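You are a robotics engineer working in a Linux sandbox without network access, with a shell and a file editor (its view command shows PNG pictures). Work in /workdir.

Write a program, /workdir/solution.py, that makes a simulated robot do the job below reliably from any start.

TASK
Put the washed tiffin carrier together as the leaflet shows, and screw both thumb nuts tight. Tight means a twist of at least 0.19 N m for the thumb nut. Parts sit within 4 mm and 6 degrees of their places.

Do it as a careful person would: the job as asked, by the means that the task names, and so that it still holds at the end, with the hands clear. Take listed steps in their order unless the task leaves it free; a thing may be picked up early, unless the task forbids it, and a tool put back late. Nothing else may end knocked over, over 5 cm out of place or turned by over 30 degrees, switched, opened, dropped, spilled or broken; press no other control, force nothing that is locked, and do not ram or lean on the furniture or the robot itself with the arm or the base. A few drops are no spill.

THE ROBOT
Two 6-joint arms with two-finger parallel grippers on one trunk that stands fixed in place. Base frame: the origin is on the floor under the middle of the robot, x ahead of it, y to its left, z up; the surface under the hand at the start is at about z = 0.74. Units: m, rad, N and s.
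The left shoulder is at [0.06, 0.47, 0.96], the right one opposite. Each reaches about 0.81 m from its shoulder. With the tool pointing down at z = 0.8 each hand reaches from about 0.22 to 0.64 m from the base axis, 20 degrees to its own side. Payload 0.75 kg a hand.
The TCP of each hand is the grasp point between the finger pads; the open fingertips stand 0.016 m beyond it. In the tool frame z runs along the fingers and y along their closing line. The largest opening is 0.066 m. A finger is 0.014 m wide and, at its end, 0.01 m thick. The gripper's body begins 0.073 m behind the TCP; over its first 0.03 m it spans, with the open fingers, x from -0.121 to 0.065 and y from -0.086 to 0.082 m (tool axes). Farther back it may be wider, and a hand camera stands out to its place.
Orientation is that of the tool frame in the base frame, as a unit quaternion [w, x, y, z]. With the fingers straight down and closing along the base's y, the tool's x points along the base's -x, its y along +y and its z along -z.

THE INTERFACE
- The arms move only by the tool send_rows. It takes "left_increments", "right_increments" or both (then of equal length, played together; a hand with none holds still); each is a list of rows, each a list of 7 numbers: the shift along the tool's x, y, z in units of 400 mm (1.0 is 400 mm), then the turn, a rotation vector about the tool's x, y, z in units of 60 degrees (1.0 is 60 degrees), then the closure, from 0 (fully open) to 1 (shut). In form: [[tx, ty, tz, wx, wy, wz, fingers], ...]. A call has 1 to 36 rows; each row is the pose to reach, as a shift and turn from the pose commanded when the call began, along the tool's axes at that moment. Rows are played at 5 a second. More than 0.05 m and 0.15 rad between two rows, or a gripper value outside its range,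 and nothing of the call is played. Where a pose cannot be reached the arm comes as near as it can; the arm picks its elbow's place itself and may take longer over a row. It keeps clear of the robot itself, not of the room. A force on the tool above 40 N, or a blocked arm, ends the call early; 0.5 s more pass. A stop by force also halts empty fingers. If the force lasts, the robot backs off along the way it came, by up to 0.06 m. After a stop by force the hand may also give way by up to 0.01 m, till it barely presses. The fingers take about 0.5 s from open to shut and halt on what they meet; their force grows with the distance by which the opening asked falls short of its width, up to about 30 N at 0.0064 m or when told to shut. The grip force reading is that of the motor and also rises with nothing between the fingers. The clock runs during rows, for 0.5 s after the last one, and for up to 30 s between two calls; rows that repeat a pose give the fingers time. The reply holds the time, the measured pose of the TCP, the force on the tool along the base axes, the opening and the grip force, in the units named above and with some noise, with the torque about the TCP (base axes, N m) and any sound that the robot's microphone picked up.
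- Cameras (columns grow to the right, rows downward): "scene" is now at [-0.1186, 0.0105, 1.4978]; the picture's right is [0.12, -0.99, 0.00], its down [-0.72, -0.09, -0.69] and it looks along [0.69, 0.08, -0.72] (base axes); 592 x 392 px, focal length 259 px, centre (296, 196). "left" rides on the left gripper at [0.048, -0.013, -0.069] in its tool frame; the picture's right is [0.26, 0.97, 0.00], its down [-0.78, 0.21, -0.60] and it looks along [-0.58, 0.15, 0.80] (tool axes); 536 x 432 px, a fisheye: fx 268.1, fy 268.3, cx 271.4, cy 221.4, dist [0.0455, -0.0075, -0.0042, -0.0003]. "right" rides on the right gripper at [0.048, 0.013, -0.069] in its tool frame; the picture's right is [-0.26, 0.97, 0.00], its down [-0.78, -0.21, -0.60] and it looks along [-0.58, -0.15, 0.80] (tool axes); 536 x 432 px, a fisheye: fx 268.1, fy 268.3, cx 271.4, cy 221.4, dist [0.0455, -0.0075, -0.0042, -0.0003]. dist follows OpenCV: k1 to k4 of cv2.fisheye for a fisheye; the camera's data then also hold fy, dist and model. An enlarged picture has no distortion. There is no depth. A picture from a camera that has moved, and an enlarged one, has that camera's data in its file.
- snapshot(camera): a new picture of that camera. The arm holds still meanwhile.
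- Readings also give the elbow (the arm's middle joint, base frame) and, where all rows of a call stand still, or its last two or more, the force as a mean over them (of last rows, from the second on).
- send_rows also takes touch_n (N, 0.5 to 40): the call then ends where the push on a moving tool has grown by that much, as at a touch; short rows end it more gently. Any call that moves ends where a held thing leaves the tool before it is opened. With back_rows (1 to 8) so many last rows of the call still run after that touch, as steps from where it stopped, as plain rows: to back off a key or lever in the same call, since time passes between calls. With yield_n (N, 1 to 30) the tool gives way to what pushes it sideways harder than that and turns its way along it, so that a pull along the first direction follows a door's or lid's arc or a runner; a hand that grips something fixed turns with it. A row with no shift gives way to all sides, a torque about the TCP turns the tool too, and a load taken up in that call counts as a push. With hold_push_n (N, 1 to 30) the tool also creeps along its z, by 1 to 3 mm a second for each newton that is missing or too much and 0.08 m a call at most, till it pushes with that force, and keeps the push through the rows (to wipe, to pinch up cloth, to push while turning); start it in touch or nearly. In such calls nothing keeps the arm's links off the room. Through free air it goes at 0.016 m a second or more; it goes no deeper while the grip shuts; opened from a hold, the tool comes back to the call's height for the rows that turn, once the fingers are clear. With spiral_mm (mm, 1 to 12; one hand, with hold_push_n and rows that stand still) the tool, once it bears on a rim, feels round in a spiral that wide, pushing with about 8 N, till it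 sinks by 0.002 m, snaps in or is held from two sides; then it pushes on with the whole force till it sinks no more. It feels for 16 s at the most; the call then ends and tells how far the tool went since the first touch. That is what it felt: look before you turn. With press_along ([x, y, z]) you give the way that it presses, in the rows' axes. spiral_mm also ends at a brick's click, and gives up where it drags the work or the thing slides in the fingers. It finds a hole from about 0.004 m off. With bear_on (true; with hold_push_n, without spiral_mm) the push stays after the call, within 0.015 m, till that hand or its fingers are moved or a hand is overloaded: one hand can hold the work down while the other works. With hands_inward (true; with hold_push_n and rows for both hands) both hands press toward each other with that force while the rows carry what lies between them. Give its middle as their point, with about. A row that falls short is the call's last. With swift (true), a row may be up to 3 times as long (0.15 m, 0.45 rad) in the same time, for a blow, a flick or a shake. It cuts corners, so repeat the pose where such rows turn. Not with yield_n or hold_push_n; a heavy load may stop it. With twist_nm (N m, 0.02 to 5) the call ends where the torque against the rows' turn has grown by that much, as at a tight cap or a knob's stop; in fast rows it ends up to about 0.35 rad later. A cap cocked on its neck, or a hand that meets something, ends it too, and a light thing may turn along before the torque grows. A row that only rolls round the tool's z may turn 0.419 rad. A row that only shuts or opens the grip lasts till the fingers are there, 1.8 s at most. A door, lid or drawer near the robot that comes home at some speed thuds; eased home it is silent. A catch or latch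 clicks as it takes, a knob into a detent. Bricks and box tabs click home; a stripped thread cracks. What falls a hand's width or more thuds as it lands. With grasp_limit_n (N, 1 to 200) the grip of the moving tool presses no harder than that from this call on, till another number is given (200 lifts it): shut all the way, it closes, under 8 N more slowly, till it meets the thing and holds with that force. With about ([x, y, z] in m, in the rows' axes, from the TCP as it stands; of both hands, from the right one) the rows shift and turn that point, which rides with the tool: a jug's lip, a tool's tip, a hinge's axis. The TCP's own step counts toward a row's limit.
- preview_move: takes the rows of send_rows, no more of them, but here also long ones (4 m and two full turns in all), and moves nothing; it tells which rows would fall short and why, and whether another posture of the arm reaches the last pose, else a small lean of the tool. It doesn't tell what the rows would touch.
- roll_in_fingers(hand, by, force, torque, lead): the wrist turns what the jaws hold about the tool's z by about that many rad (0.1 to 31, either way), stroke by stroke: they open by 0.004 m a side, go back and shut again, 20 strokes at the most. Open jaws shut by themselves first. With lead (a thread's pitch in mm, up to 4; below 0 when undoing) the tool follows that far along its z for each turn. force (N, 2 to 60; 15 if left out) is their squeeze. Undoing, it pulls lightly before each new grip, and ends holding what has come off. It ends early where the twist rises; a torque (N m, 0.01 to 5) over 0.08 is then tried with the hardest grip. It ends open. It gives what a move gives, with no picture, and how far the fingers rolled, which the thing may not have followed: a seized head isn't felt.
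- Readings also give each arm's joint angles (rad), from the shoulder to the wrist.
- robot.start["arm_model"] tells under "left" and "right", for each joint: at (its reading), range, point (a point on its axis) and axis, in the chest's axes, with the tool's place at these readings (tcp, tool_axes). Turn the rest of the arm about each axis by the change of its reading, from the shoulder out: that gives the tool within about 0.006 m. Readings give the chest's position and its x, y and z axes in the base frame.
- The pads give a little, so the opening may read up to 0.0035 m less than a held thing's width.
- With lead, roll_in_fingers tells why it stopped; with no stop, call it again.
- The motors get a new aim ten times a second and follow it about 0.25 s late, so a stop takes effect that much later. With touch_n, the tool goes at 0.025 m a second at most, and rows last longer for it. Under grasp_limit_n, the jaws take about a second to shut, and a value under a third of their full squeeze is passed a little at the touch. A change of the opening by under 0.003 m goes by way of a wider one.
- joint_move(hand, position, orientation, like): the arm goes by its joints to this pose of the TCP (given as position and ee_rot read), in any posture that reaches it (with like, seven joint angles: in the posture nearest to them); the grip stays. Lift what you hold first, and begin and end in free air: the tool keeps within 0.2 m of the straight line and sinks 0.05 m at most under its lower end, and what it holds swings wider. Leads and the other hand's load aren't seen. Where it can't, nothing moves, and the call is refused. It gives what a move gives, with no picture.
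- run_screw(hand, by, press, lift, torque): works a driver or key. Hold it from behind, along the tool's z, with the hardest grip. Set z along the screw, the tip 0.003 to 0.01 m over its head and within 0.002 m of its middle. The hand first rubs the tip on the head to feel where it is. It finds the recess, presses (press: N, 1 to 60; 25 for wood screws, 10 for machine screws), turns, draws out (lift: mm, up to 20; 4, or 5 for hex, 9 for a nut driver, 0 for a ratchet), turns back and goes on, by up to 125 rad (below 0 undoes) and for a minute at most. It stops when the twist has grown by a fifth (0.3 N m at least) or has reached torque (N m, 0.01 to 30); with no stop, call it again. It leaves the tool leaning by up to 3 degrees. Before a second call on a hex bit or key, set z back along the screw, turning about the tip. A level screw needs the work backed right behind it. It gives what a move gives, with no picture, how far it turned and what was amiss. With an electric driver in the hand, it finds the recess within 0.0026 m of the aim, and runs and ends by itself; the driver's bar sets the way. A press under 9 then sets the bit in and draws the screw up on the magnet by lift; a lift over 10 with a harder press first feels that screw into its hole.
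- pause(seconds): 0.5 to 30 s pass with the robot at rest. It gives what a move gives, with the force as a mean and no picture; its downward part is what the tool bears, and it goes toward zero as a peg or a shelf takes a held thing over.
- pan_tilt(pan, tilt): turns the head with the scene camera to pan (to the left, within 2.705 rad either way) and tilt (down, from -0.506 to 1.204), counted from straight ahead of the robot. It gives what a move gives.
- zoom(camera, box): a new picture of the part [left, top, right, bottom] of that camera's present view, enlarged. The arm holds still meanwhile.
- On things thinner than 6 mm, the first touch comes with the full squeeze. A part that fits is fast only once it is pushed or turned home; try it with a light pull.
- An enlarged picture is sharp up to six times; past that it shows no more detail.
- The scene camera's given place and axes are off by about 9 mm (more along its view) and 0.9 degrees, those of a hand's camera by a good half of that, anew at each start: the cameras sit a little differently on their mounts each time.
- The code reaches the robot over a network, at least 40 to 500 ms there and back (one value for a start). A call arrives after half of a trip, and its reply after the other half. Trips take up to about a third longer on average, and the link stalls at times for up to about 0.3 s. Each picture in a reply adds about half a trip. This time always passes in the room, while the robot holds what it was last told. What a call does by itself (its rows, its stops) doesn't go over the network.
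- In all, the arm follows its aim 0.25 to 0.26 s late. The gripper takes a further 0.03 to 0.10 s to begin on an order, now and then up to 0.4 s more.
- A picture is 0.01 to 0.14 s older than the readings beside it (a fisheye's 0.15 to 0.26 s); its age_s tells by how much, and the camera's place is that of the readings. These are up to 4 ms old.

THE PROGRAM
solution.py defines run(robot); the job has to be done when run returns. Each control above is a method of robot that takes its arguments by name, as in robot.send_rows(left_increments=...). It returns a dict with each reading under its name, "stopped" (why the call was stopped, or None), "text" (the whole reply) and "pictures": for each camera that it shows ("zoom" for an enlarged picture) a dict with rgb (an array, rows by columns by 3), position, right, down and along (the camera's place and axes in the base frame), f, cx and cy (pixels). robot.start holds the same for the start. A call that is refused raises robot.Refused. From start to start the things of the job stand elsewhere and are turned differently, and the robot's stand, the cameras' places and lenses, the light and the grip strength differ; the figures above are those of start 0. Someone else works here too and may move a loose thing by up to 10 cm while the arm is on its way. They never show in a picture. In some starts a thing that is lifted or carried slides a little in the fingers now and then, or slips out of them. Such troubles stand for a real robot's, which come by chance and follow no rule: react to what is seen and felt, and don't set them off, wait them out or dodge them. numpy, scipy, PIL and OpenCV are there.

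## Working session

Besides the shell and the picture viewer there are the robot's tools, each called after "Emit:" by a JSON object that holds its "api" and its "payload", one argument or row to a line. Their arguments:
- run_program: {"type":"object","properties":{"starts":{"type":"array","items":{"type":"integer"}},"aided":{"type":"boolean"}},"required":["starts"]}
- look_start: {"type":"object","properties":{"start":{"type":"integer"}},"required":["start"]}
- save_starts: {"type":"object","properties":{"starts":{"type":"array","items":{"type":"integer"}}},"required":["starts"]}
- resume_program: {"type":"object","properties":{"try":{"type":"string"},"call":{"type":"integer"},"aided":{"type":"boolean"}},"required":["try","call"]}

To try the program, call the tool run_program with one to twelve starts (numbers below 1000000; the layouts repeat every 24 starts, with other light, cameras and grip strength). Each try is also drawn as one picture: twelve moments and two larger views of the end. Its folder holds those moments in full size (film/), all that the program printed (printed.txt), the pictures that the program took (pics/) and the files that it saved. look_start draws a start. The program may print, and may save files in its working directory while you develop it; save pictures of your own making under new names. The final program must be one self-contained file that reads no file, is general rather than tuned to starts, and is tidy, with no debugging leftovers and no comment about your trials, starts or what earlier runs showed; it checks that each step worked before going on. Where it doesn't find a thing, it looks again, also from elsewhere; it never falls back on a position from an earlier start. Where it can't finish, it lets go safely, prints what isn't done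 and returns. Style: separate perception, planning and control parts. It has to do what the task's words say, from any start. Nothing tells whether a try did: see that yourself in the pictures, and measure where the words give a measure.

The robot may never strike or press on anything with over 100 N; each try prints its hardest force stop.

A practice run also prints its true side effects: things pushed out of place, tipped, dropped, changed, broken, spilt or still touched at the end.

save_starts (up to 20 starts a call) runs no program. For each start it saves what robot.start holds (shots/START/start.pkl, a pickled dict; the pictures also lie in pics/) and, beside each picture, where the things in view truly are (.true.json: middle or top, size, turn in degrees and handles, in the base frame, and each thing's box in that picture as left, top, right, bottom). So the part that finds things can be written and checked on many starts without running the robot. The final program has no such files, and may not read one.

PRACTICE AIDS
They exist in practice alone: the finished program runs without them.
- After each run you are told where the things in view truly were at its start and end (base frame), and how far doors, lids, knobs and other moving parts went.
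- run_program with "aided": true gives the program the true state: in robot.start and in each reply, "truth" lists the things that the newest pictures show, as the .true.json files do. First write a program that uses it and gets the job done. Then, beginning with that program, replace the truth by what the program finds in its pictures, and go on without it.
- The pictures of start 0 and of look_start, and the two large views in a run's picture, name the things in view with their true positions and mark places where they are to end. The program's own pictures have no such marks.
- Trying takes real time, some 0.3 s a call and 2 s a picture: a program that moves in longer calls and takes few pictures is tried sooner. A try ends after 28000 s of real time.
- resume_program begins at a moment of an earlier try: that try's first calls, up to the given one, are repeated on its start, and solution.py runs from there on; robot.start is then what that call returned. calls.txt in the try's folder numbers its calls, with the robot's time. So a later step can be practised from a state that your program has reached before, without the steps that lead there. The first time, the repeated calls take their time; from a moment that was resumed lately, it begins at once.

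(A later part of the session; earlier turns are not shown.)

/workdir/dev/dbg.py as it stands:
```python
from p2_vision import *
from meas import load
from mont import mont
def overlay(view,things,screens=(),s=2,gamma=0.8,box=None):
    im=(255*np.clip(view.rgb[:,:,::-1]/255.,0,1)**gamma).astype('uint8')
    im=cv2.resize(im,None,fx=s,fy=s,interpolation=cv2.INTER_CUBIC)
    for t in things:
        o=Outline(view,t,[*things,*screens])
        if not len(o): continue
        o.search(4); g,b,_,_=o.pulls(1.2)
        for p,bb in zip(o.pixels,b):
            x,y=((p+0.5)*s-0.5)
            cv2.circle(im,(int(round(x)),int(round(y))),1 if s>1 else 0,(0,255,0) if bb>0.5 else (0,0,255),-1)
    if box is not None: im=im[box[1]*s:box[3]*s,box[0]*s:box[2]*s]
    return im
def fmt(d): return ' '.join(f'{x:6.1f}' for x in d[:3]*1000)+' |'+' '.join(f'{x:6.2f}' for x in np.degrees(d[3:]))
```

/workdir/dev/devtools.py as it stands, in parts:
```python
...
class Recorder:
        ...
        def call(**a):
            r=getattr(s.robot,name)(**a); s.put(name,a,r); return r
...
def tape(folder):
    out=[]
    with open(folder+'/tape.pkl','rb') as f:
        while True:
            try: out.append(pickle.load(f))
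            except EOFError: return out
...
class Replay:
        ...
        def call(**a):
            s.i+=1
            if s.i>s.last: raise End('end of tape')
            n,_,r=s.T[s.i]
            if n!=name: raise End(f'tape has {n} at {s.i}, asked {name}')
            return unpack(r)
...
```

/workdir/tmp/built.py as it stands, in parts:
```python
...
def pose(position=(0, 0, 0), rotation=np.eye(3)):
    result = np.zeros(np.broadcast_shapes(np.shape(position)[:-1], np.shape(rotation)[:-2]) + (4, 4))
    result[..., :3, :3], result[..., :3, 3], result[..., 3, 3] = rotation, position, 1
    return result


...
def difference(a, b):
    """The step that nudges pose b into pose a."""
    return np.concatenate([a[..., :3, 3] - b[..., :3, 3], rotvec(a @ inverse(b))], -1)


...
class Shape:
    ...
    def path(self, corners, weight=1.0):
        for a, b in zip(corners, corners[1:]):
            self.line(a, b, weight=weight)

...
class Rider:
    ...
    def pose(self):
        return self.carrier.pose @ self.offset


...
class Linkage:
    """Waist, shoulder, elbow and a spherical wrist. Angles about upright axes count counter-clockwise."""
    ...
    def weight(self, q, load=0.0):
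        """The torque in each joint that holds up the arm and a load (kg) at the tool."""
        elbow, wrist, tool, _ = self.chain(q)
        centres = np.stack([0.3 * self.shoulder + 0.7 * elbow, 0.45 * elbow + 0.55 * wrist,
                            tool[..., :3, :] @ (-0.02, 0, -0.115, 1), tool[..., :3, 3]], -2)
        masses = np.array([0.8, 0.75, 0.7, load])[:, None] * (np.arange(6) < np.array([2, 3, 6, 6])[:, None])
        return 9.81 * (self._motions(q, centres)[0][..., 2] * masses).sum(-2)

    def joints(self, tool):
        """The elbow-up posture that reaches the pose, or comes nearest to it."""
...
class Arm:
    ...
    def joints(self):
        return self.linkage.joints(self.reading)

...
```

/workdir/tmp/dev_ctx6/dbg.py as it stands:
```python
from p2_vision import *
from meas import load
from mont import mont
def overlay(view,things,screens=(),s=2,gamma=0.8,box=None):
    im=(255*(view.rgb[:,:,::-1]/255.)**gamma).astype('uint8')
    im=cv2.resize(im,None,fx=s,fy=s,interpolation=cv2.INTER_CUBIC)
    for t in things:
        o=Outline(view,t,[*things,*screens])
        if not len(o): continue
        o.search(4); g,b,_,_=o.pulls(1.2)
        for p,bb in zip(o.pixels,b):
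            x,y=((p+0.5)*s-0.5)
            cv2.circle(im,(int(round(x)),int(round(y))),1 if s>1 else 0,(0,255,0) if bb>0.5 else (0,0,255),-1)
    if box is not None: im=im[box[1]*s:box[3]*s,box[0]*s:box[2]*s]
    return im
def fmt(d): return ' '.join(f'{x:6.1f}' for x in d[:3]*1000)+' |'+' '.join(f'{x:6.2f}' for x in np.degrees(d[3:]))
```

View /workdir/tmp/ramp.png

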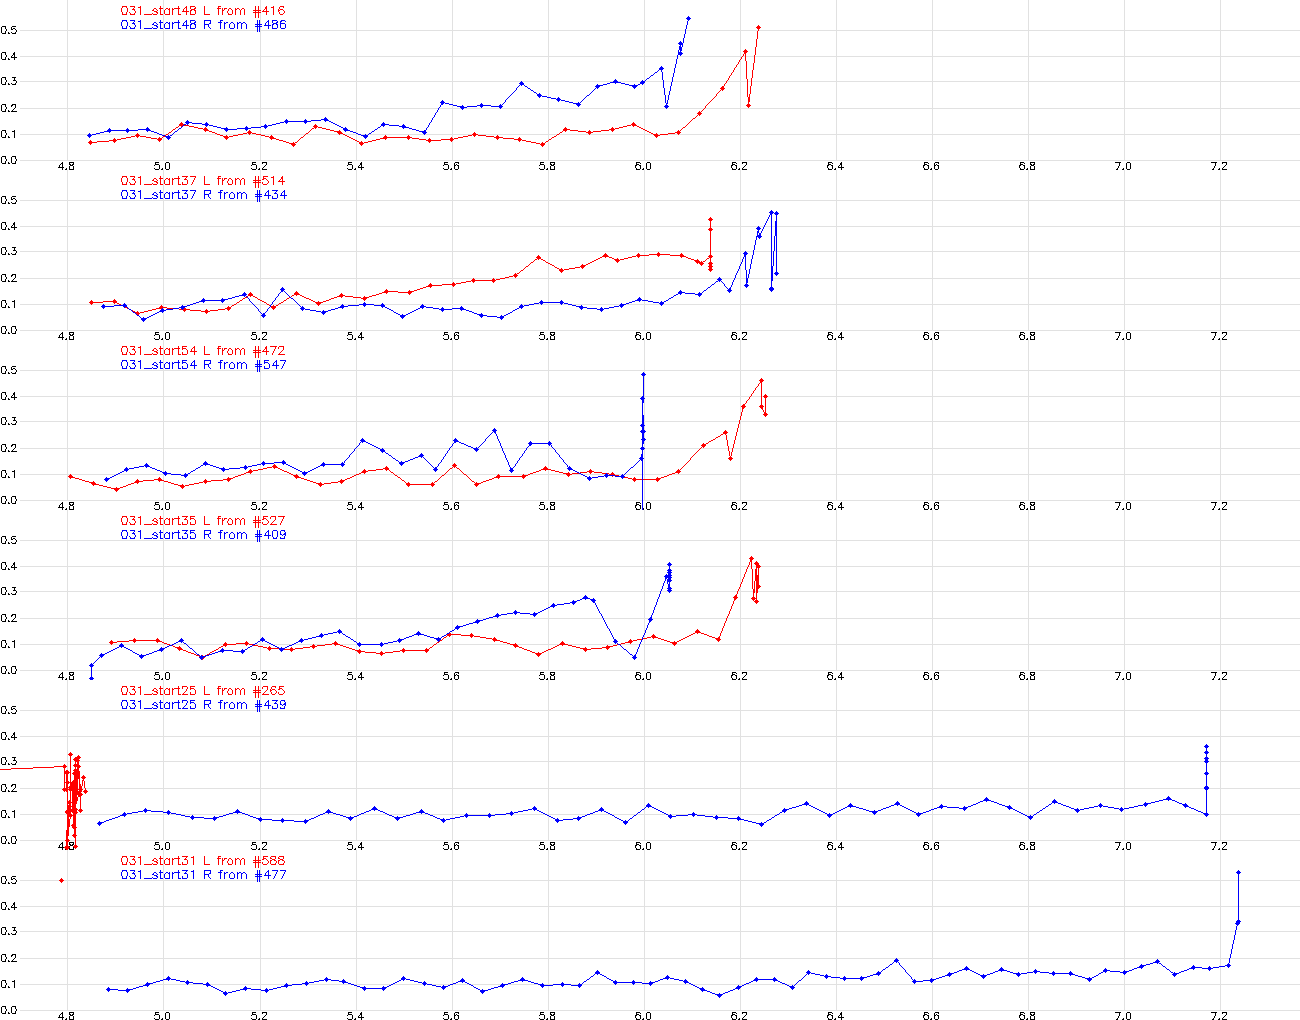

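```bash
cd /workdir/runs/031_start63; grep -v -e picture -e ' obs ' log.txt | cut -c1-150 | head -150
```

```text
   0.8 #2 mount left    3.3   -1.5   -6.2 |  0.04  -0.00  -0.21 0.8570173176693752
   8.1 #5 mount right   -5.7   -9.7   -0.7 |  0.36  -0.13   0.25 0.8562363664579062
  60.5 #39 nut 0.74 [ 0.224 -0.112  0.75 ] [0. 0. 1.]
  60.5 #39    truth thumb nut [0.224, -0.109, 0.758] 180.0 0 [0.75, 0.767]
  69.0 #41 ===== frame
  69.0 #41 checkpoint 41 16:58:42 cpu 16
  69.0 #41 ===== aside nut
  69.0 #41 checkpoint 41 16:58:54 cpu 25
  88.5 #46 nut 0.70 [ 0.226 -0.114  0.75 ] [0. 0. 1.]
  88.5 #46    truth thumb nut [0.224, -0.109, 0.758] 180.0 0 [0.75, 0.767]
  92.0 #47 at grasp   -0.9    0.5   16.8 | -0.10  -0.05   0.25
  93.2 #48 gripped 0.0001 24.2   -1.4    0.5   16.5 | -0.10  -0.05   0.14
  93.2 #48 TROUBLE the fingers missed the nut
 118.7 #65 nut 0.74 [ 0.224 -0.113  0.75 ] [0. 0. 1.]
 118.7 #65    truth thumb nut [0.224, -0.109, 0.758] 180.0 0 [0.75, 0.767]
 127.3 #66 ===== frame
 127.3 #66 checkpoint 66 17:00:24 cpu 39
 127.3 #66 ===== aside nut
 127.3 #66 checkpoint 66 17:00:33 cpu 48
 146.9 #71 nut 0.71 [ 0.225 -0.114  0.75 ] [0. 0. 1.]
 146.9 #71    truth thumb nut [0.224, -0.109, 0.758] 180.0 0 [0.75, 0.767]
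 151.1 #72 at grasp   -3.9   -2.4   17.9 | -0.93   0.28   0.25
 152.3 #73 gripped 0.0003 25.2   -4.4   -2.7   17.2 | -0.90   0.40   0.22
 152.3 #73 TROUBLE the fingers missed the nut
 177.8 #90 nut 0.73 [ 0.223 -0.112  0.75 ] [0. 0. 1.]
 177.8 #90    truth thumb nut [0.224, -0.109, 0.758] 180.0 0 [0.75, 0.767]
 186.4 #91 ===== frame
 186.4 #91 checkpoint 91 17:01:52 cpu 62
 186.4 #91 ===== aside nut
 186.4 #91 checkpoint 91 17:02:04 cpu 72
 207.6 #96 nut 0.77 [ 0.223 -0.111  0.75 ] [0. 0. 1.]
 207.6 #96    truth thumb nut [0.224, -0.109, 0.758] 180.0 0 [0.75, 0.767]
 212.2 #97 at grasp   -6.7   -7.3   12.3 | -1.94   0.72   0.14
 213.4 #98 gripped 0.0 24.7   -6.6   -6.2   13.5 | -1.52   0.83  -0.04
 213.4 #98 TROUBLE the fingers missed the nut
 248.1 #119 nut 0.51 [ 0.211 -0.103  0.743] [ 0.07 -1.    0.03]
 248.1 #119    truth thumb nut [0.214, -0.105, 0.752] -156.0 53 [0.735, 0.77]
 257.8 #122 ===== frame
 257.8 #122 checkpoint 122 17:03:36 cpu 89
 257.8 #122 ===== aside handle
 257.8 #122 checkpoint 122 17:03:54 cpu 100
 281.4 #126 at grasp   -5.2   -4.2   11.5 | -1.35   0.64  -0.22
 282.6 #127 gripped 0.0019 33.0   -4.2   -3.4   11.9 | -1.42   0.38   0.12
 285.0 #130 in hand 0.0019    3.6    2.5    8.1 | -0.15   0.49  -0.22
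 285.0 #130    truth carrying handle [0.632, -0.131, 0.797] -81.0 93 [0.778, 0.817]
 301.8 #138 put down 0.79   -4.0   -3.0   -2.2 |  0.56  -0.29  -1.26
 301.8 #138    truth carrying handle [0.347, 0.035, 0.762] -1.0 93 [0.747, 0.776]
 320.1 #143 at grasp    0.4   -0.6    0.6 | -0.19   0.07   0.13
 321.2 #144 gripped 0.0022 32.9    0.3   -0.5    0.7 | -0.02   0.07   0.12
 323.6 #147 in hand 0.0022   -0.8   -0.3   -0.6 |  0.27   1.53   0.35
 323.6 #147    truth carrying handle [0.346, 0.036, 0.8] -2.0 92 [0.785, 0.814]
 339.9 #155 put down 0.80   -1.5   -1.3    1.6 |  0.18  -0.40  -0.30
 339.9 #155    truth carrying handle [0.528, 0.071, 0.786] -91.0 0 [0.75, 0.822]
 357.8 #160 at grasp   -5.2   -1.4    9.5 | -1.82   0.71   0.27
 359.0 #161 gripped 0.0056 32.7   -2.5   -3.6    8.9 | -1.78   0.30  -0.04
 361.4 #164 in hand 0.0056   -8.1    0.3    6.1 | -0.16  -1.79   0.53
 361.4 #164    truth carrier frame [0.366, -0.112, 0.89] 167.0 2 [0.797, 0.983]
 375.9 #172 put down 0.57    0.0    0.0    0.0 |  0.00   0.00   0.00
 375.9 #172    truth carrier frame [0.345, -0.017, 0.841] 87.0 0 [0.75, 0.931]
 375.9 #172 TROUBLE the frame did not stay where it was put
 396.0 #186 nut 0.71 [ 0.221 -0.108  0.746] [-0.8   0.01  0.6 ]
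 396.0 #186    truth thumb nut [0.214, -0.105, 0.752] -156.0 53 [0.735, 0.77]
 403.4 #187 ===== frame
 403.4 #187 checkpoint 187 17:07:10 cpu 125
 403.4 #187 ===== tin
 403.4 #187 checkpoint 187 17:07:17 cpu 132
 420.4 #191 at grasp   -6.2   -4.2   15.1 | -1.55   0.96   0.04
 421.6 #192 gripped 0.0042 32.9   -5.5   -4.9   15.7 | -1.81   0.98   0.14
 424.0 #195 in hand 0.0039   -3.9    1.0   15.5 | -0.36  -1.03  -2.07
 424.0 #195    truth food tin [0.531, -0.364, 0.83] 121.0 4 [0.798, 0.863]
 437.1 #201 look   -0.4   -6.0  196.0 | -0.48  -1.66   0.65 miss 6.7 mouth 136 [0.75 0.84]
 444.0 #206 look    2.1   -6.3  144.9 | -1.22  -1.87   0.31 miss 6.0 mouth 136 [0.75 0.84]
 450.2 #211 look    3.4   -4.7  146.6 | -0.87  -2.13   0.31 miss 4.9 mouth 136 [0.75 0.84]
 456.1 #216 look    3.7   -5.9  146.8 | -1.05  -2.14   0.32 miss 6.0 mouth 136 [0.75 0.84]
 462.1 #221 look    3.6   -5.8  148.3 | -0.95  -2.15   0.33 miss 6.0 mouth 136 [0.75 0.84]
 468.1 #226 look    3.2   -5.7  150.0 | -0.70  -1.86   0.01 miss 5.6 mouth 136 [0.75 0.84]
 474.6 #231 look    3.1   -6.2  148.0 | -0.99  -2.01   0.03 miss 5.8 mouth 136 [0.75 0.84]
 480.6 #236 look    4.1   -5.6  147.5 | -0.83  -2.08   0.07 miss 5.8 mouth 136 [0.75 0.84]
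 486.6 #241 look    2.8   -5.6  149.4 | -0.75  -1.81   0.03 miss 5.3 mouth 136 [0.75 0.84]
 486.6 #241 TROUBLE the tin did not go on to the rods
```

```bash
cd /workdir/dev; cat > lag.py <<'EOF'
"""Command (integrated from the rows) against reading, per call."""
import sys; from p9_job import *
import devtools as D
np.set_printoptions(linewidth=200,suppress=True,precision=1)
def lags(run):
    T=D.tape('/workdir/runs/'+run); s=T[0][2]; L={h:Linkage(s['arm_model'][h],s['chest position']) for h in('left','right')}; cmd={}
    P=lambda p,q:pose(p,Rotation.from_quat([*q[1:],q[0]]).as_matrix())
    for i,(n,a,r) in enumerate(T):
        if n=='joint_move': cmd[a['hand']]=P(a['position'],a['orientation']); h=a['hand']
        elif n=='send_rows':
            h='left' if 'left_increments' in a else 'right'; row=np.array(a[h+'_increments'][-1])
            cmd[h]=cmd[h]@pose(row[:3]*0.4,rot(row[3:6]*60*DEG))
        else: continue
        rd=P(r[h+'_position'],r[h+'_ee_rot']); q=L[h].joints(rd); qc=L[h].joints(cmd[h])
        yield i,n,h,q,qc,L[h].weight(q,0),difference(rd,cmd[h]),r,a
if __name__=='__main__':
  for i,n,h,q,qc,w,d,r,a in lags(sys.argv[1]):
    if h[0]==sys.argv[2] and int(sys.argv[3])<=i<=int(sys.argv[4]): print(i,n[:5],np.round(r[h+'_position'],3).tolist(),'read-cmd',d[:3]*1000,'lag',(qc-q)*1000,'sag',Arm.SAG*w*1000,[l[:150] for l in r['text'].split('\n') if 'short' in l or 'reach' in l or 'stopp' in l])
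EOF
python lag.py 031_start63 r 0 75 | cut -c1-330
```

```text
4 joint [0.41, -0.372, 1.006] read-cmd [-2.  -0.8 -7.9] lag [  1.1 -14.8  -8.6  -0.9  -3.7   1.2] sag [  0.  -13.9 -10.   -0.4  -1.2   0. ] []
6 send_ [0.33, -0.62, 1.03] read-cmd [-1.7  0.7 -6.6] lag [  1.4 -11.3 -10.2  -1.   -1.2   5.6] sag [  0.  -10.4 -10.1   0.7  -1.2  -0. ] []
31 send_ [0.331, -0.299, 1.02] read-cmd [-0.3 -0.2 -6.2] lag [ -0.8 -13.8  -5.8   1.1   0.9  -4.5] sag [  0.  -11.1 -10.1  -0.1  -1.4   0. ] []
33 send_ [0.356, -0.132, 1.014] read-cmd [ -0.2   0.  -12.7] lag [  0.8 -23.8  -6.7  -2.4  -0.7   1.4] sag [  0.  -18.4 -10.2   0.9  -1.2  -0. ] []
35 send_ [0.331, -0.614, 1.026] read-cmd [-1.3  0.8 -6.6] lag [ -2.  -12.3  -9.3   2.9  -0.9  -4.1] sag [  0.  -10.3 -10.1   0.8  -1.2  -0. ] []
36 send_ [0.222, -0.108, 0.855] read-cmd [-1.1 -4.1 -8.4] lag [  2.2 -16.7  -6.9  -1.1   0.1   2.6] sag [  0.  -16.4  -8.1   1.3  -0.1   0. ] []
40 send_ [0.331, -0.615, 1.028] read-cmd [-2.   0.5 -4.7] lag [ -1.   -4.7 -10.8   4.2   1.4   1.8] sag [  0.  -10.2 -10.1   0.8  -1.3  -0. ] []
42 send_ [0.331, -0.614, 1.028] read-cmd [-1.5  1.5 -4.9] lag [ -0.6  -5.4 -10.9  -2.1   1.    3. ] sag [  0.  -10.2 -10.1   0.9  -1.3  -0. ] []
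43 send_ [0.221, -0.107, 0.836] read-cmd [-1.8 -3.9 -7.6] lag [  0.8 -17.8  -1.9  -2.1  -7.1   4.1] sag [  0.  -16.6  -7.7  -1.1   0.1   0. ] []
47 send_ [0.224, -0.11, 0.788] read-cmd [-3.6 -4.8  8.4] lag [ -3.2  22.3  -1.6   1.2 -45.9  -0.3] sag [  0.  -17.2  -6.8  -1.    0.1  -0. ] ["right hand out of reach, approached as far as the arm can: row 6 (row 6: the arm would meet the robot's body; short by 0.004 m and 0.0 rad)"]
48 send_ [0.224, -0.11, 0.787] read-cmd [-4.1 -4.8  8.1] lag [ -4.3  22.1  -2.6   1.2 -44.7  -3.3] sag [  0.  -17.2  -6.8  -1.    0.1  -0. ] []
49 send_ [0.224, -0.111, 0.786] read-cmd [-4.4 -5.8  6.7] lag [ -3.1  20.1  -5.5  -1.2 -42.   -4.2] sag [  0.  -17.2  -6.8  -1.    0.1  -0. ] []
50 send_ [0.222, -0.112, 0.862] read-cmd [-3.8 -5.5  2.4] lag [ -2.9   1.5   7.5   0.8 -47.3  -7.5] sag [  0.  -16.2  -8.1  -1.2   0.2   0. ] []
51 send_ [0.33, -0.613, 1.044] read-cmd [-2.  1. 11.] lag [ -9.8  -5.1  42.4  15.5 -61.4 -13.3] sag [  0.  -10.2 -10.2   0.8  -1.2  -0. ] []
62 send_ [0.219, -0.111, 0.867] read-cmd [-4.4 -6.5  2.8] lag [ -2.3   3.8   5.5  -1.6 -51.  -10.1] sag [  0.  -16.2  -8.3   1.4  -0.   -0. ] []
66 send_ [0.331, -0.613, 1.044] read-cmd [-0.9  1.4 11.5] lag [-13.1  -5.9  44.9  16.2 -60.5 -10.7] sag [  0.  -10.2 -10.2   0.8  -1.2  -0. ] []
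67 send_ [0.33, -0.613, 1.044] read-cmd [-1.3  1.3 11.7] lag [-12.2  -4.9  44.5  16.2 -61.2 -11.8] sag [  0.  -10.2 -10.2   0.8  -1.2  -0. ] []
68 send_ [0.221, -0.112, 0.847] read-cmd [-4.9 -7.2  2.6] lag [ -3.3   5.6   1.7   0.1 -49.4   0.2] sag [  0.  -16.4  -7.8  -1.1   0.2   0. ] []
72 send_ [0.222, -0.113, 0.789] read-cmd [-6.7 -7.6  9.5] lag [ -7.5  26.6  -4.5   2.1 -62.9  -5.4] sag [  0.  -17.1  -6.8  -1.    0.2   0. ] ["right hand out of reach, approached as far as the arm can: row 9 (row 9: the arm would meet the robot's body; short by 0.005 m and 0.0 rad)"]
73 send_ [0.221, -0.114, 0.788] read-cmd [-7.2 -7.9  8.8] lag [ -7.3  25.9  -6.5  -0.7 -60.5  -3.6] sag [  0.  -17.1  -6.8  -1.    0.2   0. ] []
74 send_ [0.222, -0.114, 0.788] read-cmd [-6.5 -7.8  8.6] lag [ -7.6  25.8  -7.2   4.4 -57.   -7. ] sag [  0.  -17.1  -6.8  -1.    0.2   0. ] []
75 send_ [0.217, -0.117, 0.865] read-cmd [-6.7 -8.7  3.6] lag [ -7.6   4.8   6.5   3.6 -67.5  -6.1] sag [  0.  -16.1  -8.1  -1.2   0.4   0. ] []
```

```bash
cd /workdir/dev; python - <<'EOF'
import devtools as D,glob,os
for f in sorted(glob.glob('/workdir/runs/0[23]*')):
    if not os.path.exists(f+'/tape.pkl'): continue
    T=D.tape(f)
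    for i,(n,a,r) in enumerate(T):
        L=[l for l in r.get('text','').split('\n') if 'short' in l or 'reach' in l]
        if L: print(f[-12:],i,n,r['stopped'],L[0][:200],[k for k in r if 'reach' in k])
EOF
cat p8_planner.py
```

```text
/031_start63 47 send_rows None right hand out of reach, approached as far as the arm can: row 6 (row 6: the arm would meet the robot's body; short by 0.004 m and 0.0 rad) ['right hand out of reach, approached as far as the arm can']
/031_start63 72 send_rows None right hand out of reach, approached as far as the arm can: row 9 (row 9: the arm would meet the robot's body; short by 0.005 m and 0.0 rad) ['right hand out of reach, approached as far as the arm can']
from p7_eyes import *  #DEV
from collections import namedtuple
from scipy.sparse.csgraph import dijkstra

# ======================================================================================
# Planning: how to hold each part, where the frame should stand, and which way the arms go.
# ======================================================================================

DOWN = np.diag([-1.0, 1.0, -1.0])       # the fingers straight down
BACK_OFF, LIFT = 0.065, 0.04            # from where the hand comes to a part, and how far it first lifts it
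OVER_NUT = 0.04                         # from where it comes to a nut on its rod
STEADY_LEAN = 35 * DEG                  # of the hand that steadies the carrier by one nut
RISKY = 4.0                             # what a pose costs that leaves the arm or the hand hardly any room
Grasps = namedtuple("Grasps", "poses openings costs")
Transfer = namedtuple("Transfer", "arm grasp opening goal seats cost")


def pinches(contact, closing, leans, opening, cost=0.0, rolls=(0,), beyond=6 * MM, way=-EZ):
    """Grasps that come this way to one spot, which lies beyond the TCP.

    They lean about the closing line and roll about the line across it.
    """
    found = []
    for lean in np.array(leans) * DEG:
        for roll in np.array(rolls) * DEG:
            rolled = rot(cross(way, closing) * roll)
            along = rolled @ rot(closing * lean) @ way
            for sign in (1, -1):
                place = pose(contact - beyond * along, axes_from(sign * rolled @ closing, along))
                found.append((place, opening, cost + 0.8 * min(lean ** 2, 0.7) + roll ** 2))
    return found


@lru_cache(None)
def grasps_for(kind):
    """The tool's poses in the part's frame, without those in which the open hand would touch the part."""
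    leans, around = (0, 12, -12, 24, -24, 36, -36, 48, -48, 58, -58), np.arange(0, 180, 15) * DEG
    if kind is TIN:
        sets = [pinches(side * 59 * MM * heading(turn) + mm(0, 0, z), heading(turn), some, 28 * MM, cost + 0.8 * np.cos(turn) ** 2)
                for z, some, cost in ((37, leans[:7], 0), (43, leans[7:9], 0.6))
                for turn in np.arange(30, 151, 15) * DEG for side in (1, -1)]
    elif kind is LID:
        sets = [pinches(mm(0, 0, 24.5), heading(turn), leans, 46 * MM) for turn in around[::2]]
    elif kind is NUT:
        sets = [pinches(EZ * (NUT_MIDDLE + rise), heading(turn), np.unique(np.outer(some, (1, -1))), 44 * MM, 200 * rise,
                        beyond=NUT_GRIP - NUT_MIDDLE)
                for rise, some in ((0, (0, 15, 30, 45, 56, 67, 90, 120)), (3.5 * MM, (40, 56))) for turn in around[::2]]
    elif kind is HANDLE:
        sets = [pinches(EZ * BAR_Z, EY, leans[:7], 38 * MM, rolls=(0, 15, -15, 30, -30, 45, -45))]
        sets += [pinches(mm(x * end, 4 * side, z), closing, range(-45, 46, 15), 20 * MM, 0.4, beyond=8 * MM, way=-side * EY)
                 for x, z, closing in ((35.3, 25, EX), (35.3, 38, EX), (60, 1.5, EZ)) for end in (1, -1) for side in (1, -1)]
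    else:
        sets = [pinches(mm(end * 74.1, 0, 157), EX, leans, 32 * MM) for end in (1, -1)]
    usable = [(place, opening, cost) for place, opening, cost in sum(sets, [])
              if hand_shape(round(opening / MM), 0).distance(apply(inverse(place), kind.shape.skin)) > 1.5 * MM]
    return Grasps(*map(np.array, zip(*usable)))


def backed_off(tool, distance=BACK_OFF):
    return tool @ pose(-EZ * distance)


def seat_poses(scene, part):
    """The poses, all equally good, in which the part sits in its place."""
    turns = np.arange(0, 360, 180 if part.kind in (TIN, HANDLE) else 15) * DEG
    return scene.frame.pose @ part.seat @ about_z(turns)


def clearing_lift(scene, place):
    """How far a part in this place is lifted before it is carried off; in the frame that is above the rods."""
    below_top = scene.frame.pose[2, 3] + ROD_TOP - place[2, 3]
    return below_top + 14 * MM if scene.over_frame(place) and below_top > -4 * MM else LIFT


def nut_grasp(side, height, lean=0.0):
    """The tool on a nut on its rod, in the frame's axes: its camera toward the handle, its wrist leaning away."""
    along = rot(EY * side * lean) @ -EZ
    contact = np.array([side * ROD_X, 0, height + NUT_GRIP - 6 * MM - 3 * MM * np.sin(lean)])
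    return pose(contact - 6 * MM * along, axes_from(side * EY, along))


def parking(arm):
    return pose((0.33, 0.62 * arm.side, 1.03), DOWN)


def lookouts(arm):
    """Poses high over the table, from which the hand's camera sees what the head does not."""
    return [pose((x, arm.side * y, 1.02), rot(EZ * arm.side * turn * DEG) @ DOWN)
            for x, y, turn in ((0.33, 0.3, -30), (0.36, 0.14, -80), (0.3, 0.12, -140), (0.3, 0.3, -140),
                               (0.4, 0.15, 0), (0.4, 0.3, 70), (0.45, 0.25, -50))]


class Obstacles:
    """Tells how much room things have among the given solids and over the table."""

    def __init__(self, scene, solids):
        self.scene = scene
        self.clouds = [apply(solid.pose, solid.shape.skin) for solid in solids]
        self.boxes = np.array([(cloud.min(0), cloud.max(0)) for cloud in self.clouds])

    def gap(self, things, enough=0.03, table=True):
        least = enough
        for thing in things:
            skin = apply(thing.pose, thing.shape.skin)
            low, high = skin.min(0) - enough, skin.max(0) + enough
            if table and low[2] < TABLE_TOP + BOARD_SIZE[2]:
                least = min(least, self.scene.headroom(skin))
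            for k in np.flatnonzero((self.boxes[:, 0] < high).all(1) & (self.boxes[:, 1] > low).all(1)):
                near = self.clouds[k][((self.clouds[k] > low) & (self.clouds[k] < high)).all(1)]
                least = min(least, thing.shape.distance(apply(inverse(thing.pose), near)))
            if least < 0:
                break
        return least


def reach_costs(arm, tools):
    """What it costs to bring the tool to each pose: more near the arm's limits, and infinite beyond them."""
    room = arm.linkage.room(arm.linkage.joints(tools))
    hopeful = (room > -0.3) & (tools[..., 2, 2] < -0.25)
    room[~hopeful] = -1
    if hopeful.any():
        room[hopeful] = arm.linkage.room(arm.joints_for(tools[hopeful]))
    return np.where(room > 0.04, 4 * np.maximum(0.6 - room, 0) ** 2 + RISKY * (room < 0.12), np.inf)


class Planner:
    def __init__(self, scene, arms):
        self.scene, self.arms = scene, arms
        self.failed = []        # arms and grasps with which the part now at hand did not get to its place

    def other(self, arm):
        return self.arms[arm is self.arms[0]]

    def arm_for(self, nut):
        """The arm on whose side the nut's rod stands."""
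        return self.arms[int(nut.seat[0, 3] * self.scene.frame.pose[1, 0] < 0)]

    def nut_tool(self, nut, lean=0.0):
        return self.scene.frame.pose @ nut_grasp(np.sign(nut.seat[0, 3]), nut.seat[2, 3], lean)

    def gaps(self, arm, enough):
        """A function that tells how much room the arm and its load have in a posture."""
        obstacles = Obstacles(self.scene, self.scene.solids(arm.held) + self.other(arm).solids())

        def gap(q):
            things = arm.solids(q)
            return obstacles.gap(things + ([Node(things[0].pose @ arm.in_hand, arm.held.shape)] if arm.held else []), enough)
        return gap

    def route(self, arm, goal):
        """Postures that lead from the present one to the goal posture, clear of everything."""
        for margin in (0.02, 0.008):
            if arm.linkage.room(goal) > 0 and (path := self._route(arm, goal, margin)) is not None:
                return path
        raise Trouble(f"there is no clear way for the {arm.name} arm")

    def _route(self, arm, goal, margin):
        start, gap = arm.joints, self.gaps(arm, margin)
        stops = [start, goal]
        for q in (start, goal, (start + goal) / 2):
            tool = arm.linkage.tool(q)
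            inward = -heading(q[0])
            stops += [arm.linkage.joints(shifted(tool, EZ * up + inward * back))
                      for up in (0.04, 0.08, 0.13, 0.19, 0.26) for back in (0, 0.05, 0.12)]
        stops = np.array(stops[:2] + [q for q in stops[2:] if arm.linkage.room(q) > 0.08 and gap(q) > 0.95 * margin])
        tools = arm.linkage.tool(stops)
        lengths = (np.linalg.norm(tools[:, None, :3, 3] - tools[:, :3, 3], axis=-1) +
                   0.08 * np.abs(stops[:, None] - stops).max(-1) + 0.02)
        end_gaps, cleared = np.array([gap(start), gap(goal)]), set()

        def is_clear(a, b):
            shares = np.linspace(0, 1, int(lengths[a, b] / 0.012) + 2)[1:-1]
            for share in np.random.default_rng(0).permutation(shares):
                q = stops[a] + share * (stops[b] - stops[a])
                from_ends = np.linalg.norm(arm.linkage.tool(q)[:3, 3] - tools[:2, :3, 3], axis=1)
                if gap(q) < min(0.95 * margin, *(end_gaps - 2 * MM + 0.12 * from_ends)):
                    return False
            return True

        while True:
            distance, previous = dijkstra(lengths, indices=0, return_predecessors=True)
            if np.isinf(distance[1]) or end_gaps[1] < 0:
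                return None
            chain = [1]
            while chain[0]:
                chain.insert(0, previous[chain[0]])
            for leg in set(zip(chain, chain[1:])) - cleared:
                if not is_clear(*leg):
                    lengths[leg] = lengths[leg[::-1]] = np.inf
                    break
                cleared.add(leg)
            else:
                return stops[chain[1:]]

    def watching_pose(self, arm, targets):
        """A pose on the idle hand's own side from which its camera sees the targets, which lie near the rods' tops."""
        middle, poses, eyes, costs = targets.mean(0), [], [], []
        for bearing, rise, distance, dip in grid(np.arange(20, 161, 10) * DEG, np.array([10, 20, 30]) * DEG, (0.23, 0.27, 0.31),
                                                 np.array([40, 50, 60, 70]) * DEG, 0, 0)[:, :4]:
            outward = heading(arm.side * bearing)
            eyes.append(middle + distance * (outward * np.cos(rise) + EZ * np.sin(rise)))
            rotation = axes_from(cross(outward, EZ), -EZ * np.cos(dip) - outward * np.sin(dip))
            poses.append(pose(eyes[-1] - rotation @ arm.mount[:3, 3], rotation))
            off_axis = np.arccos(unit(rotation @ (-0.25, 0, 1)) @ unit(middle - eyes[-1]))
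            costs.append(8 * off_axis ** 2 + 3 * distance + rise + 0.6 * abs(outward @ self.scene.frame.pose[:3, 0]))
        screens = self.scene.solids(self.scene.frame, *self.scene.nuts, self.other(arm).held) + self.other(arm).solids()
        probes = (targets[:, None] + 8 * MM * np.r_[np.eye(3)[:2], -np.eye(3)[:2]]).reshape(-1, 3)
        costs = costs + reach_costs(arm, np.array(poses))
        for k in np.flatnonzero(np.isfinite(costs)):
            costs[k] += 3 * hidden_by(screens, eyes[k], probes).mean()
        obstacles = Obstacles(self.scene, self.scene.solids() + self.other(arm).solids())
        for k in np.argsort(costs)[:np.isfinite(costs).sum()]:
            if obstacles.gap(arm.solids(arm.joints_for(poses[k])), 0.05) > 0.045:
                print('   watch', k, costs[k].round(2), (eyes[k] - middle).round(2))  #DEV
                return poses[k]
        raise Trouble(f"the {arm.name} hand finds no place to watch from")

    def viewpoint(self, nut):
        """The arm, and the pose for its tool, to have a close look at a loose nut."""
        grasps, obstacles = grasps_for(NUT), Obstacles(self.scene, self.scene.solids())
        tools = backed_off(pose(nut.pose[:3, 3]) @ grasps.poses, BACK_OFF + 0.02)
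        costs = np.array([reach_costs(arm, tools) + grasps.costs for arm in self.arms])
        for k in np.argsort(costs, None)[:np.isfinite(costs).sum()]:
            arm, tool = self.arms[k // len(tools)], tools[k % len(tools)]
            if obstacles.gap(arm.solids(arm.joints_for(tool))) > 0.02:
                return arm, tool
        raise Trouble("no hand can get near the nut")

    def stopovers(self, part, solids=None):
        """Poses in which the part can be put down, with room for a hand round it: for either arm and for both."""
        spots = spots_between((0.2, -0.4), (0.56, 0.4), 0.02)
        margins = self.scene.board_margin(spots)
        beside = np.minimum(-margins, self.scene.table_margin(spots)) > part.shape.radius + 0.01
        spots = spots[(margins > min(part.shape.radius + 0.005, 0.045)) | beside]
        spots[:, 2] = self.scene.level(spots)
        cloud = np.concatenate([apply(solid.pose, solid.shape.skin[::3]) for solid in solids or self.scene.solids(part)])
        keep_off = min(part.shape.radius, 0.065) + np.clip(cloud[:, 2] - TABLE_TOP - 0.04, 0, 0.06)
        room = np.array([(np.linalg.norm(cloud[:, :2] - spot[:2], axis=1) - keep_off).min() for spot in spots])
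        reaches = [np.linalg.norm(spots[:, :2] - arm.linkage.shoulder[:2], axis=1) for arm in self.arms]
        chosen = np.zeros((0, 3))
        for reach in [np.max(reaches, 0), *reaches] * 3:
            free = (room > -0.015) & (np.linalg.norm(spots[:, None] - chosen, axis=-1) > 0.06).all(1)
            if free.any():
                chosen = np.r_[chosen, spots[free][[np.argmin((np.maximum(reach - 0.48, 0) - np.minimum(room, 0.05))[free])]]]
        return shifted(part.kind.stances(30 * DEG, True), chosen[:, None]).reshape(-1, 4, 4)

    def seating_cost(self, part):
        transfer = self.try_transfer(part, seat_poses(self.scene, part), seats=True, most_stops=0)
        return transfer.cost if transfer else np.inf

    def share_rods(self):
        """Gives the loose nuts the free rods to which they are most easily brought."""
        nuts, rods = self.scene.nuts, pose([(side * ROD_X, 0, THREAD_START) for side in (1, -1)])

        def cost(nut, rod):
            if nut.seated or nut.pose is None:
                return 100 * (nut.seated and nut.seat[0, 3] != rod[0, 3])
            nut.seat = rod
            return min(self.seating_cost(nut), 4 + tilt_of(nut.pose) + norm((self.scene.frame.pose @ rod - nut.pose)[:2, 3]))

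        for nut, rod in zip(nuts, min(rods, rods[::-1], key=lambda order: sum(map(cost, nuts, order)))):
            if not nut.seated:
                nut.seat = rod

    def waiting_places(self, part, station):
        """Where the part had better wait, if it would be hard to get at beside a stack on that station."""
        scene, present = self.scene, [Node(solid.pose, solid.shape) for solid in self.scene.solids(part)]
        with scene.foreseen(station, part):
            if (as_it_lies := self.seating_cost(part)) < 1.1:
                return []
            places, costs = self.stopovers(part, present + scene.solids(part)), []
            places, alike = places[places[:, 2, 2] > 0.9], 12 if part.kind.round else 1
            for part.pose in places[::alike]:
                costs += [self.seating_cost(part)] * alike
        places = places[np.less(costs, min(as_it_lies - 0.5, min(costs, default=0) + 0.3))]
        transfer = len(places) and self.try_transfer(part, places)
        return places if transfer and transfer.cost < as_it_lies else []

    def try_transfer(self, *arguments, **options):
        try:
            return self.transfer(*arguments, **options)
        except Trouble:
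            return None

    def transfer(self, part, goals, seats=False, most_stops=2):
        """The first transfer on the cheapest way of the part to any of the goals, directly or by way of the table.

        A part that is in a hand begins its way as it is held. Grasps that have failed on it are shunned.
        """
        grasps, holders = grasps_for(part.kind), [arm for arm in self.arms if arm.held is part]
        for arm in holders:
            held = (inverse(arm.in_hand), arm.opening + 0.018, 0.0)
            grasps = Grasps(*(np.concatenate([[one], others]) for one, others in zip(held, grasps)))
        obstacles = Obstacles(self.scene, self.scene.solids(part))
        places = np.concatenate([[part.pose], goals, self.stopovers(part) if most_stops else goals[:0]])
        lifts = np.array([clearing_lift(self.scene, place) if part.kind is not FRAME else LIFT for place in places])
        tools, ends = places[:, None] @ grasps.poses, slice(1, 1 + len(goals))
        costs = np.full((2,) + tools.shape[:2], np.inf)
        costs[:, :ends.stop] = self._hold_costs(tools[:ends.stop], lifts[:ends.stop]) + grasps.costs / 2
        tested, found = np.zeros(costs.shape, bool), []
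        if seats and part.kind is NUT:
            costs[:, ends] += 0.3 * np.linalg.norm(rotvec(tools[ends] @ inverse(self.nut_tool(part))), axis=-1)
        for arm, grasp in self.failed:
            costs[self.arms.index(arm), 0] += 0.7 * (np.abs(grasps.poses - grasp).max((1, 2)) < 0.3)
        for arm in holders:
            hold = self.arms.index(arm), 0, 0
            costs[:, 0], costs[hold], tested[hold] = np.inf, 0.0, True
        for stops in range(most_stops + 1):
            if stops == 1:
                lying = 0.3 * (places[ends.stop:, 2:3, 2] < 0.9)
                costs[:, ends.stop:] = self._hold_costs(tools[ends.stop:], lifts[ends.stop:]) + grasps.costs / 2 + lying
            for _ in range(600):
                legs = cheapest_legs(costs, len(goals), stops)
                holds = [(arm, place, grasp) for arm, grasp, *both in legs for place in both]
                doubtful = [hold for hold in holds if not tested[hold]]
                if not doubtful:
                    break
                arm, place, grasp = doubtful[0]
                alike = (np.abs(tools[..., :3, :] - tools[place, grasp, :3]).max((2, 3)) < 1e-6) & ~tested[arm]
                tested[arm] |= alike
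                costs[arm, alike] += self._crowding(self.arms[arm], obstacles, Node(places[place], part.shape), tools[place, grasp],
                                                    grasps.openings[grasp], lifts[place], place > len(goals) * seats)
            if legs and not doubtful:
                arm, grasp, _, place = legs[0]
                print('   plan', part.name, legs, [round(float(costs[hold]), 2) for hold in holds], tested.sum())  #DEV
                found.append(Transfer(self.arms[arm], grasps.poses[grasp], grasps.openings[grasp], places[place],
                                      seats and not stops, sum(costs[hold] for hold in holds)))
                if max(costs[hold] for hold in holds) < RISKY:
                    break
        if not found:
            raise Trouble(f"no hand can bring the {part.name} to its place")
        return min(found, key=lambda transfer: transfer.cost)

    def _hold_costs(self, tools, lifts):
        """By arm, place and grasp, as far as reach and the table allow."""
        lowest = (tools[..., 2, :3] @ hand_shape(40, 0).corners.T).min(-1) + tools[..., 2, 3]
        usable = lowest > self.scene.level(tools[..., :3, 3], -0.02) + 0.8 * MM
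        raised = shifted(tools, lifts[:, None, None] * EZ)
        costs = np.full((2,) + usable.shape, np.inf)
        for table, arm in zip(costs, self.arms):
            table[usable] = np.max([reach_costs(arm, poses[usable]) for poses in (tools, raised, backed_off(tools))], 0)
        return costs + 0.8 * (1 + tools[..., 2, 2])

    def _crowding(self, arm, obstacles, thing, tool, opening, lift, is_stopover):
        """What it costs that the hand comes near other things as it takes the thing there or leaves it."""
        tools = [backed_off(tool, share * BACK_OFF) for share in (0, 0.3, 0.6, 1)]
        tools += [shifted(tool, EZ * lift * share) for share in (0.25, 0.5, 0.75, 1)]
        if self.scene.headroom(apply(tool, arm.hand(opening).skin)) < 0.8 * MM:
            return np.inf
        gap = obstacles.gap(arm.solids(arm.joints_for(np.array(tools)), opening), 0.015, table=False)
        if is_stopover:
            gap = min(gap, obstacles.gap([thing], 0.015, table=False) - 5 * MM)
        return (0.015 - gap) * 60 + RISKY * (gap < 3 * MM) if gap > MM else np.inf

    def stations(self):
        """Poses for the frame, the best first, in which each arm can work at the rod on its side."""
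        frame = self.scene.frame
        steps = grid(span(0.2, 0.008), span(0.3, 0.0125), 0, 0, 0, span(90 * DEG, 10 * DEG))
        places = nudged(upright(*frame.pose[:2, 3], TABLE_TOP + BOARD_SIZE[2], yaw_of(frame.pose)), steps)
        margins = np.min([self.scene.board_margin(places[:, :3] @ (x, 0, 0, 1)) for x in (ROD_X, -ROD_X)], 0)
        usable = (margins > 0.025) & (np.abs(places[:, 1, 0]) > np.cos(25 * DEG)) & (np.abs(places[:, 1, 3]) < 0.15)
        steps, places, margins = steps[usable], places[usable], margins[usable]
        costs = (steps.any(1) * 0.5 + 1.5 * np.linalg.norm(steps[:, :2], axis=1) + 0.2 * np.abs(steps[:, 5]) +
                 1.5 * places[:, 0, 0] ** 2 + 10 * np.maximum(0.33 - places[:, 0, 3], 0) + 25 * np.maximum(0.07 - margins, 0))
        for arm in self.arms:
            facing = np.where(places[:, 1:2, :1] * arm.side > 0, places, places @ upright(0, 0, 0, np.pi))
            tools = [backed_off(nut_grasp(1, THREAD_START, lean), OVER_NUT) for lean in (0, STEADY_LEAN)]
            reach = reach_costs(arm, facing[:, None] @ tools).max(1)
            costs += reach + 5 * np.maximum(reach - 0.4, 0)
        for part in self.scene.parts:
            if part is not frame and part.pose is not None:
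                crowding = 12 * (0.16 - np.linalg.norm(places[:, :2, 3] - part.pose[:2, 3], axis=1))
                costs += crowding.clip(0, 0.3 if part.kind is NUT else None)
        obstacles = Obstacles(self.scene, self.scene.solids(frame, *self.scene.nuts))
        for k in np.argsort(costs)[:np.isfinite(costs).sum()]:
            if not steps[k].any() or obstacles.gap([Node(places[k], frame.shape)], table=False) > 0.012:
                print('   station', places[k][:2, 3].round(3), steps[k].round(3), costs[k].round(2))  #DEV
                yield places[k]


def cheapest_legs(costs, goals, stopovers):
    """Legs (arm, grasp, from, to) from place 0 to one of the next goals places, through so many of the rest."""
    number = np.arange(costs.shape[1])
    totals, stages = np.where(number == 0, 0.0, np.inf), []
    for allowed in [number > goals] * stopovers + [(number > 0) & (number <= goals)]:
        taken = costs + totals[:, None]
        brought = costs + taken.min(1, keepdims=True)
        totals = np.where(allowed, brought.min((0, 2)), np.inf)
        stages.append((taken, brought))
    legs, place = [], int(totals.argmin())
    for taken, brought in reversed(stages) if np.isfinite(totals[place]) else ():
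        arm, grasp = divmod(int(brought[:, place].argmin()), costs.shape[2])
        end, place = place, int(taken[arm, :, grasp].argmin())
        legs.insert(0, (arm, grasp, place, end))
    return legs
```

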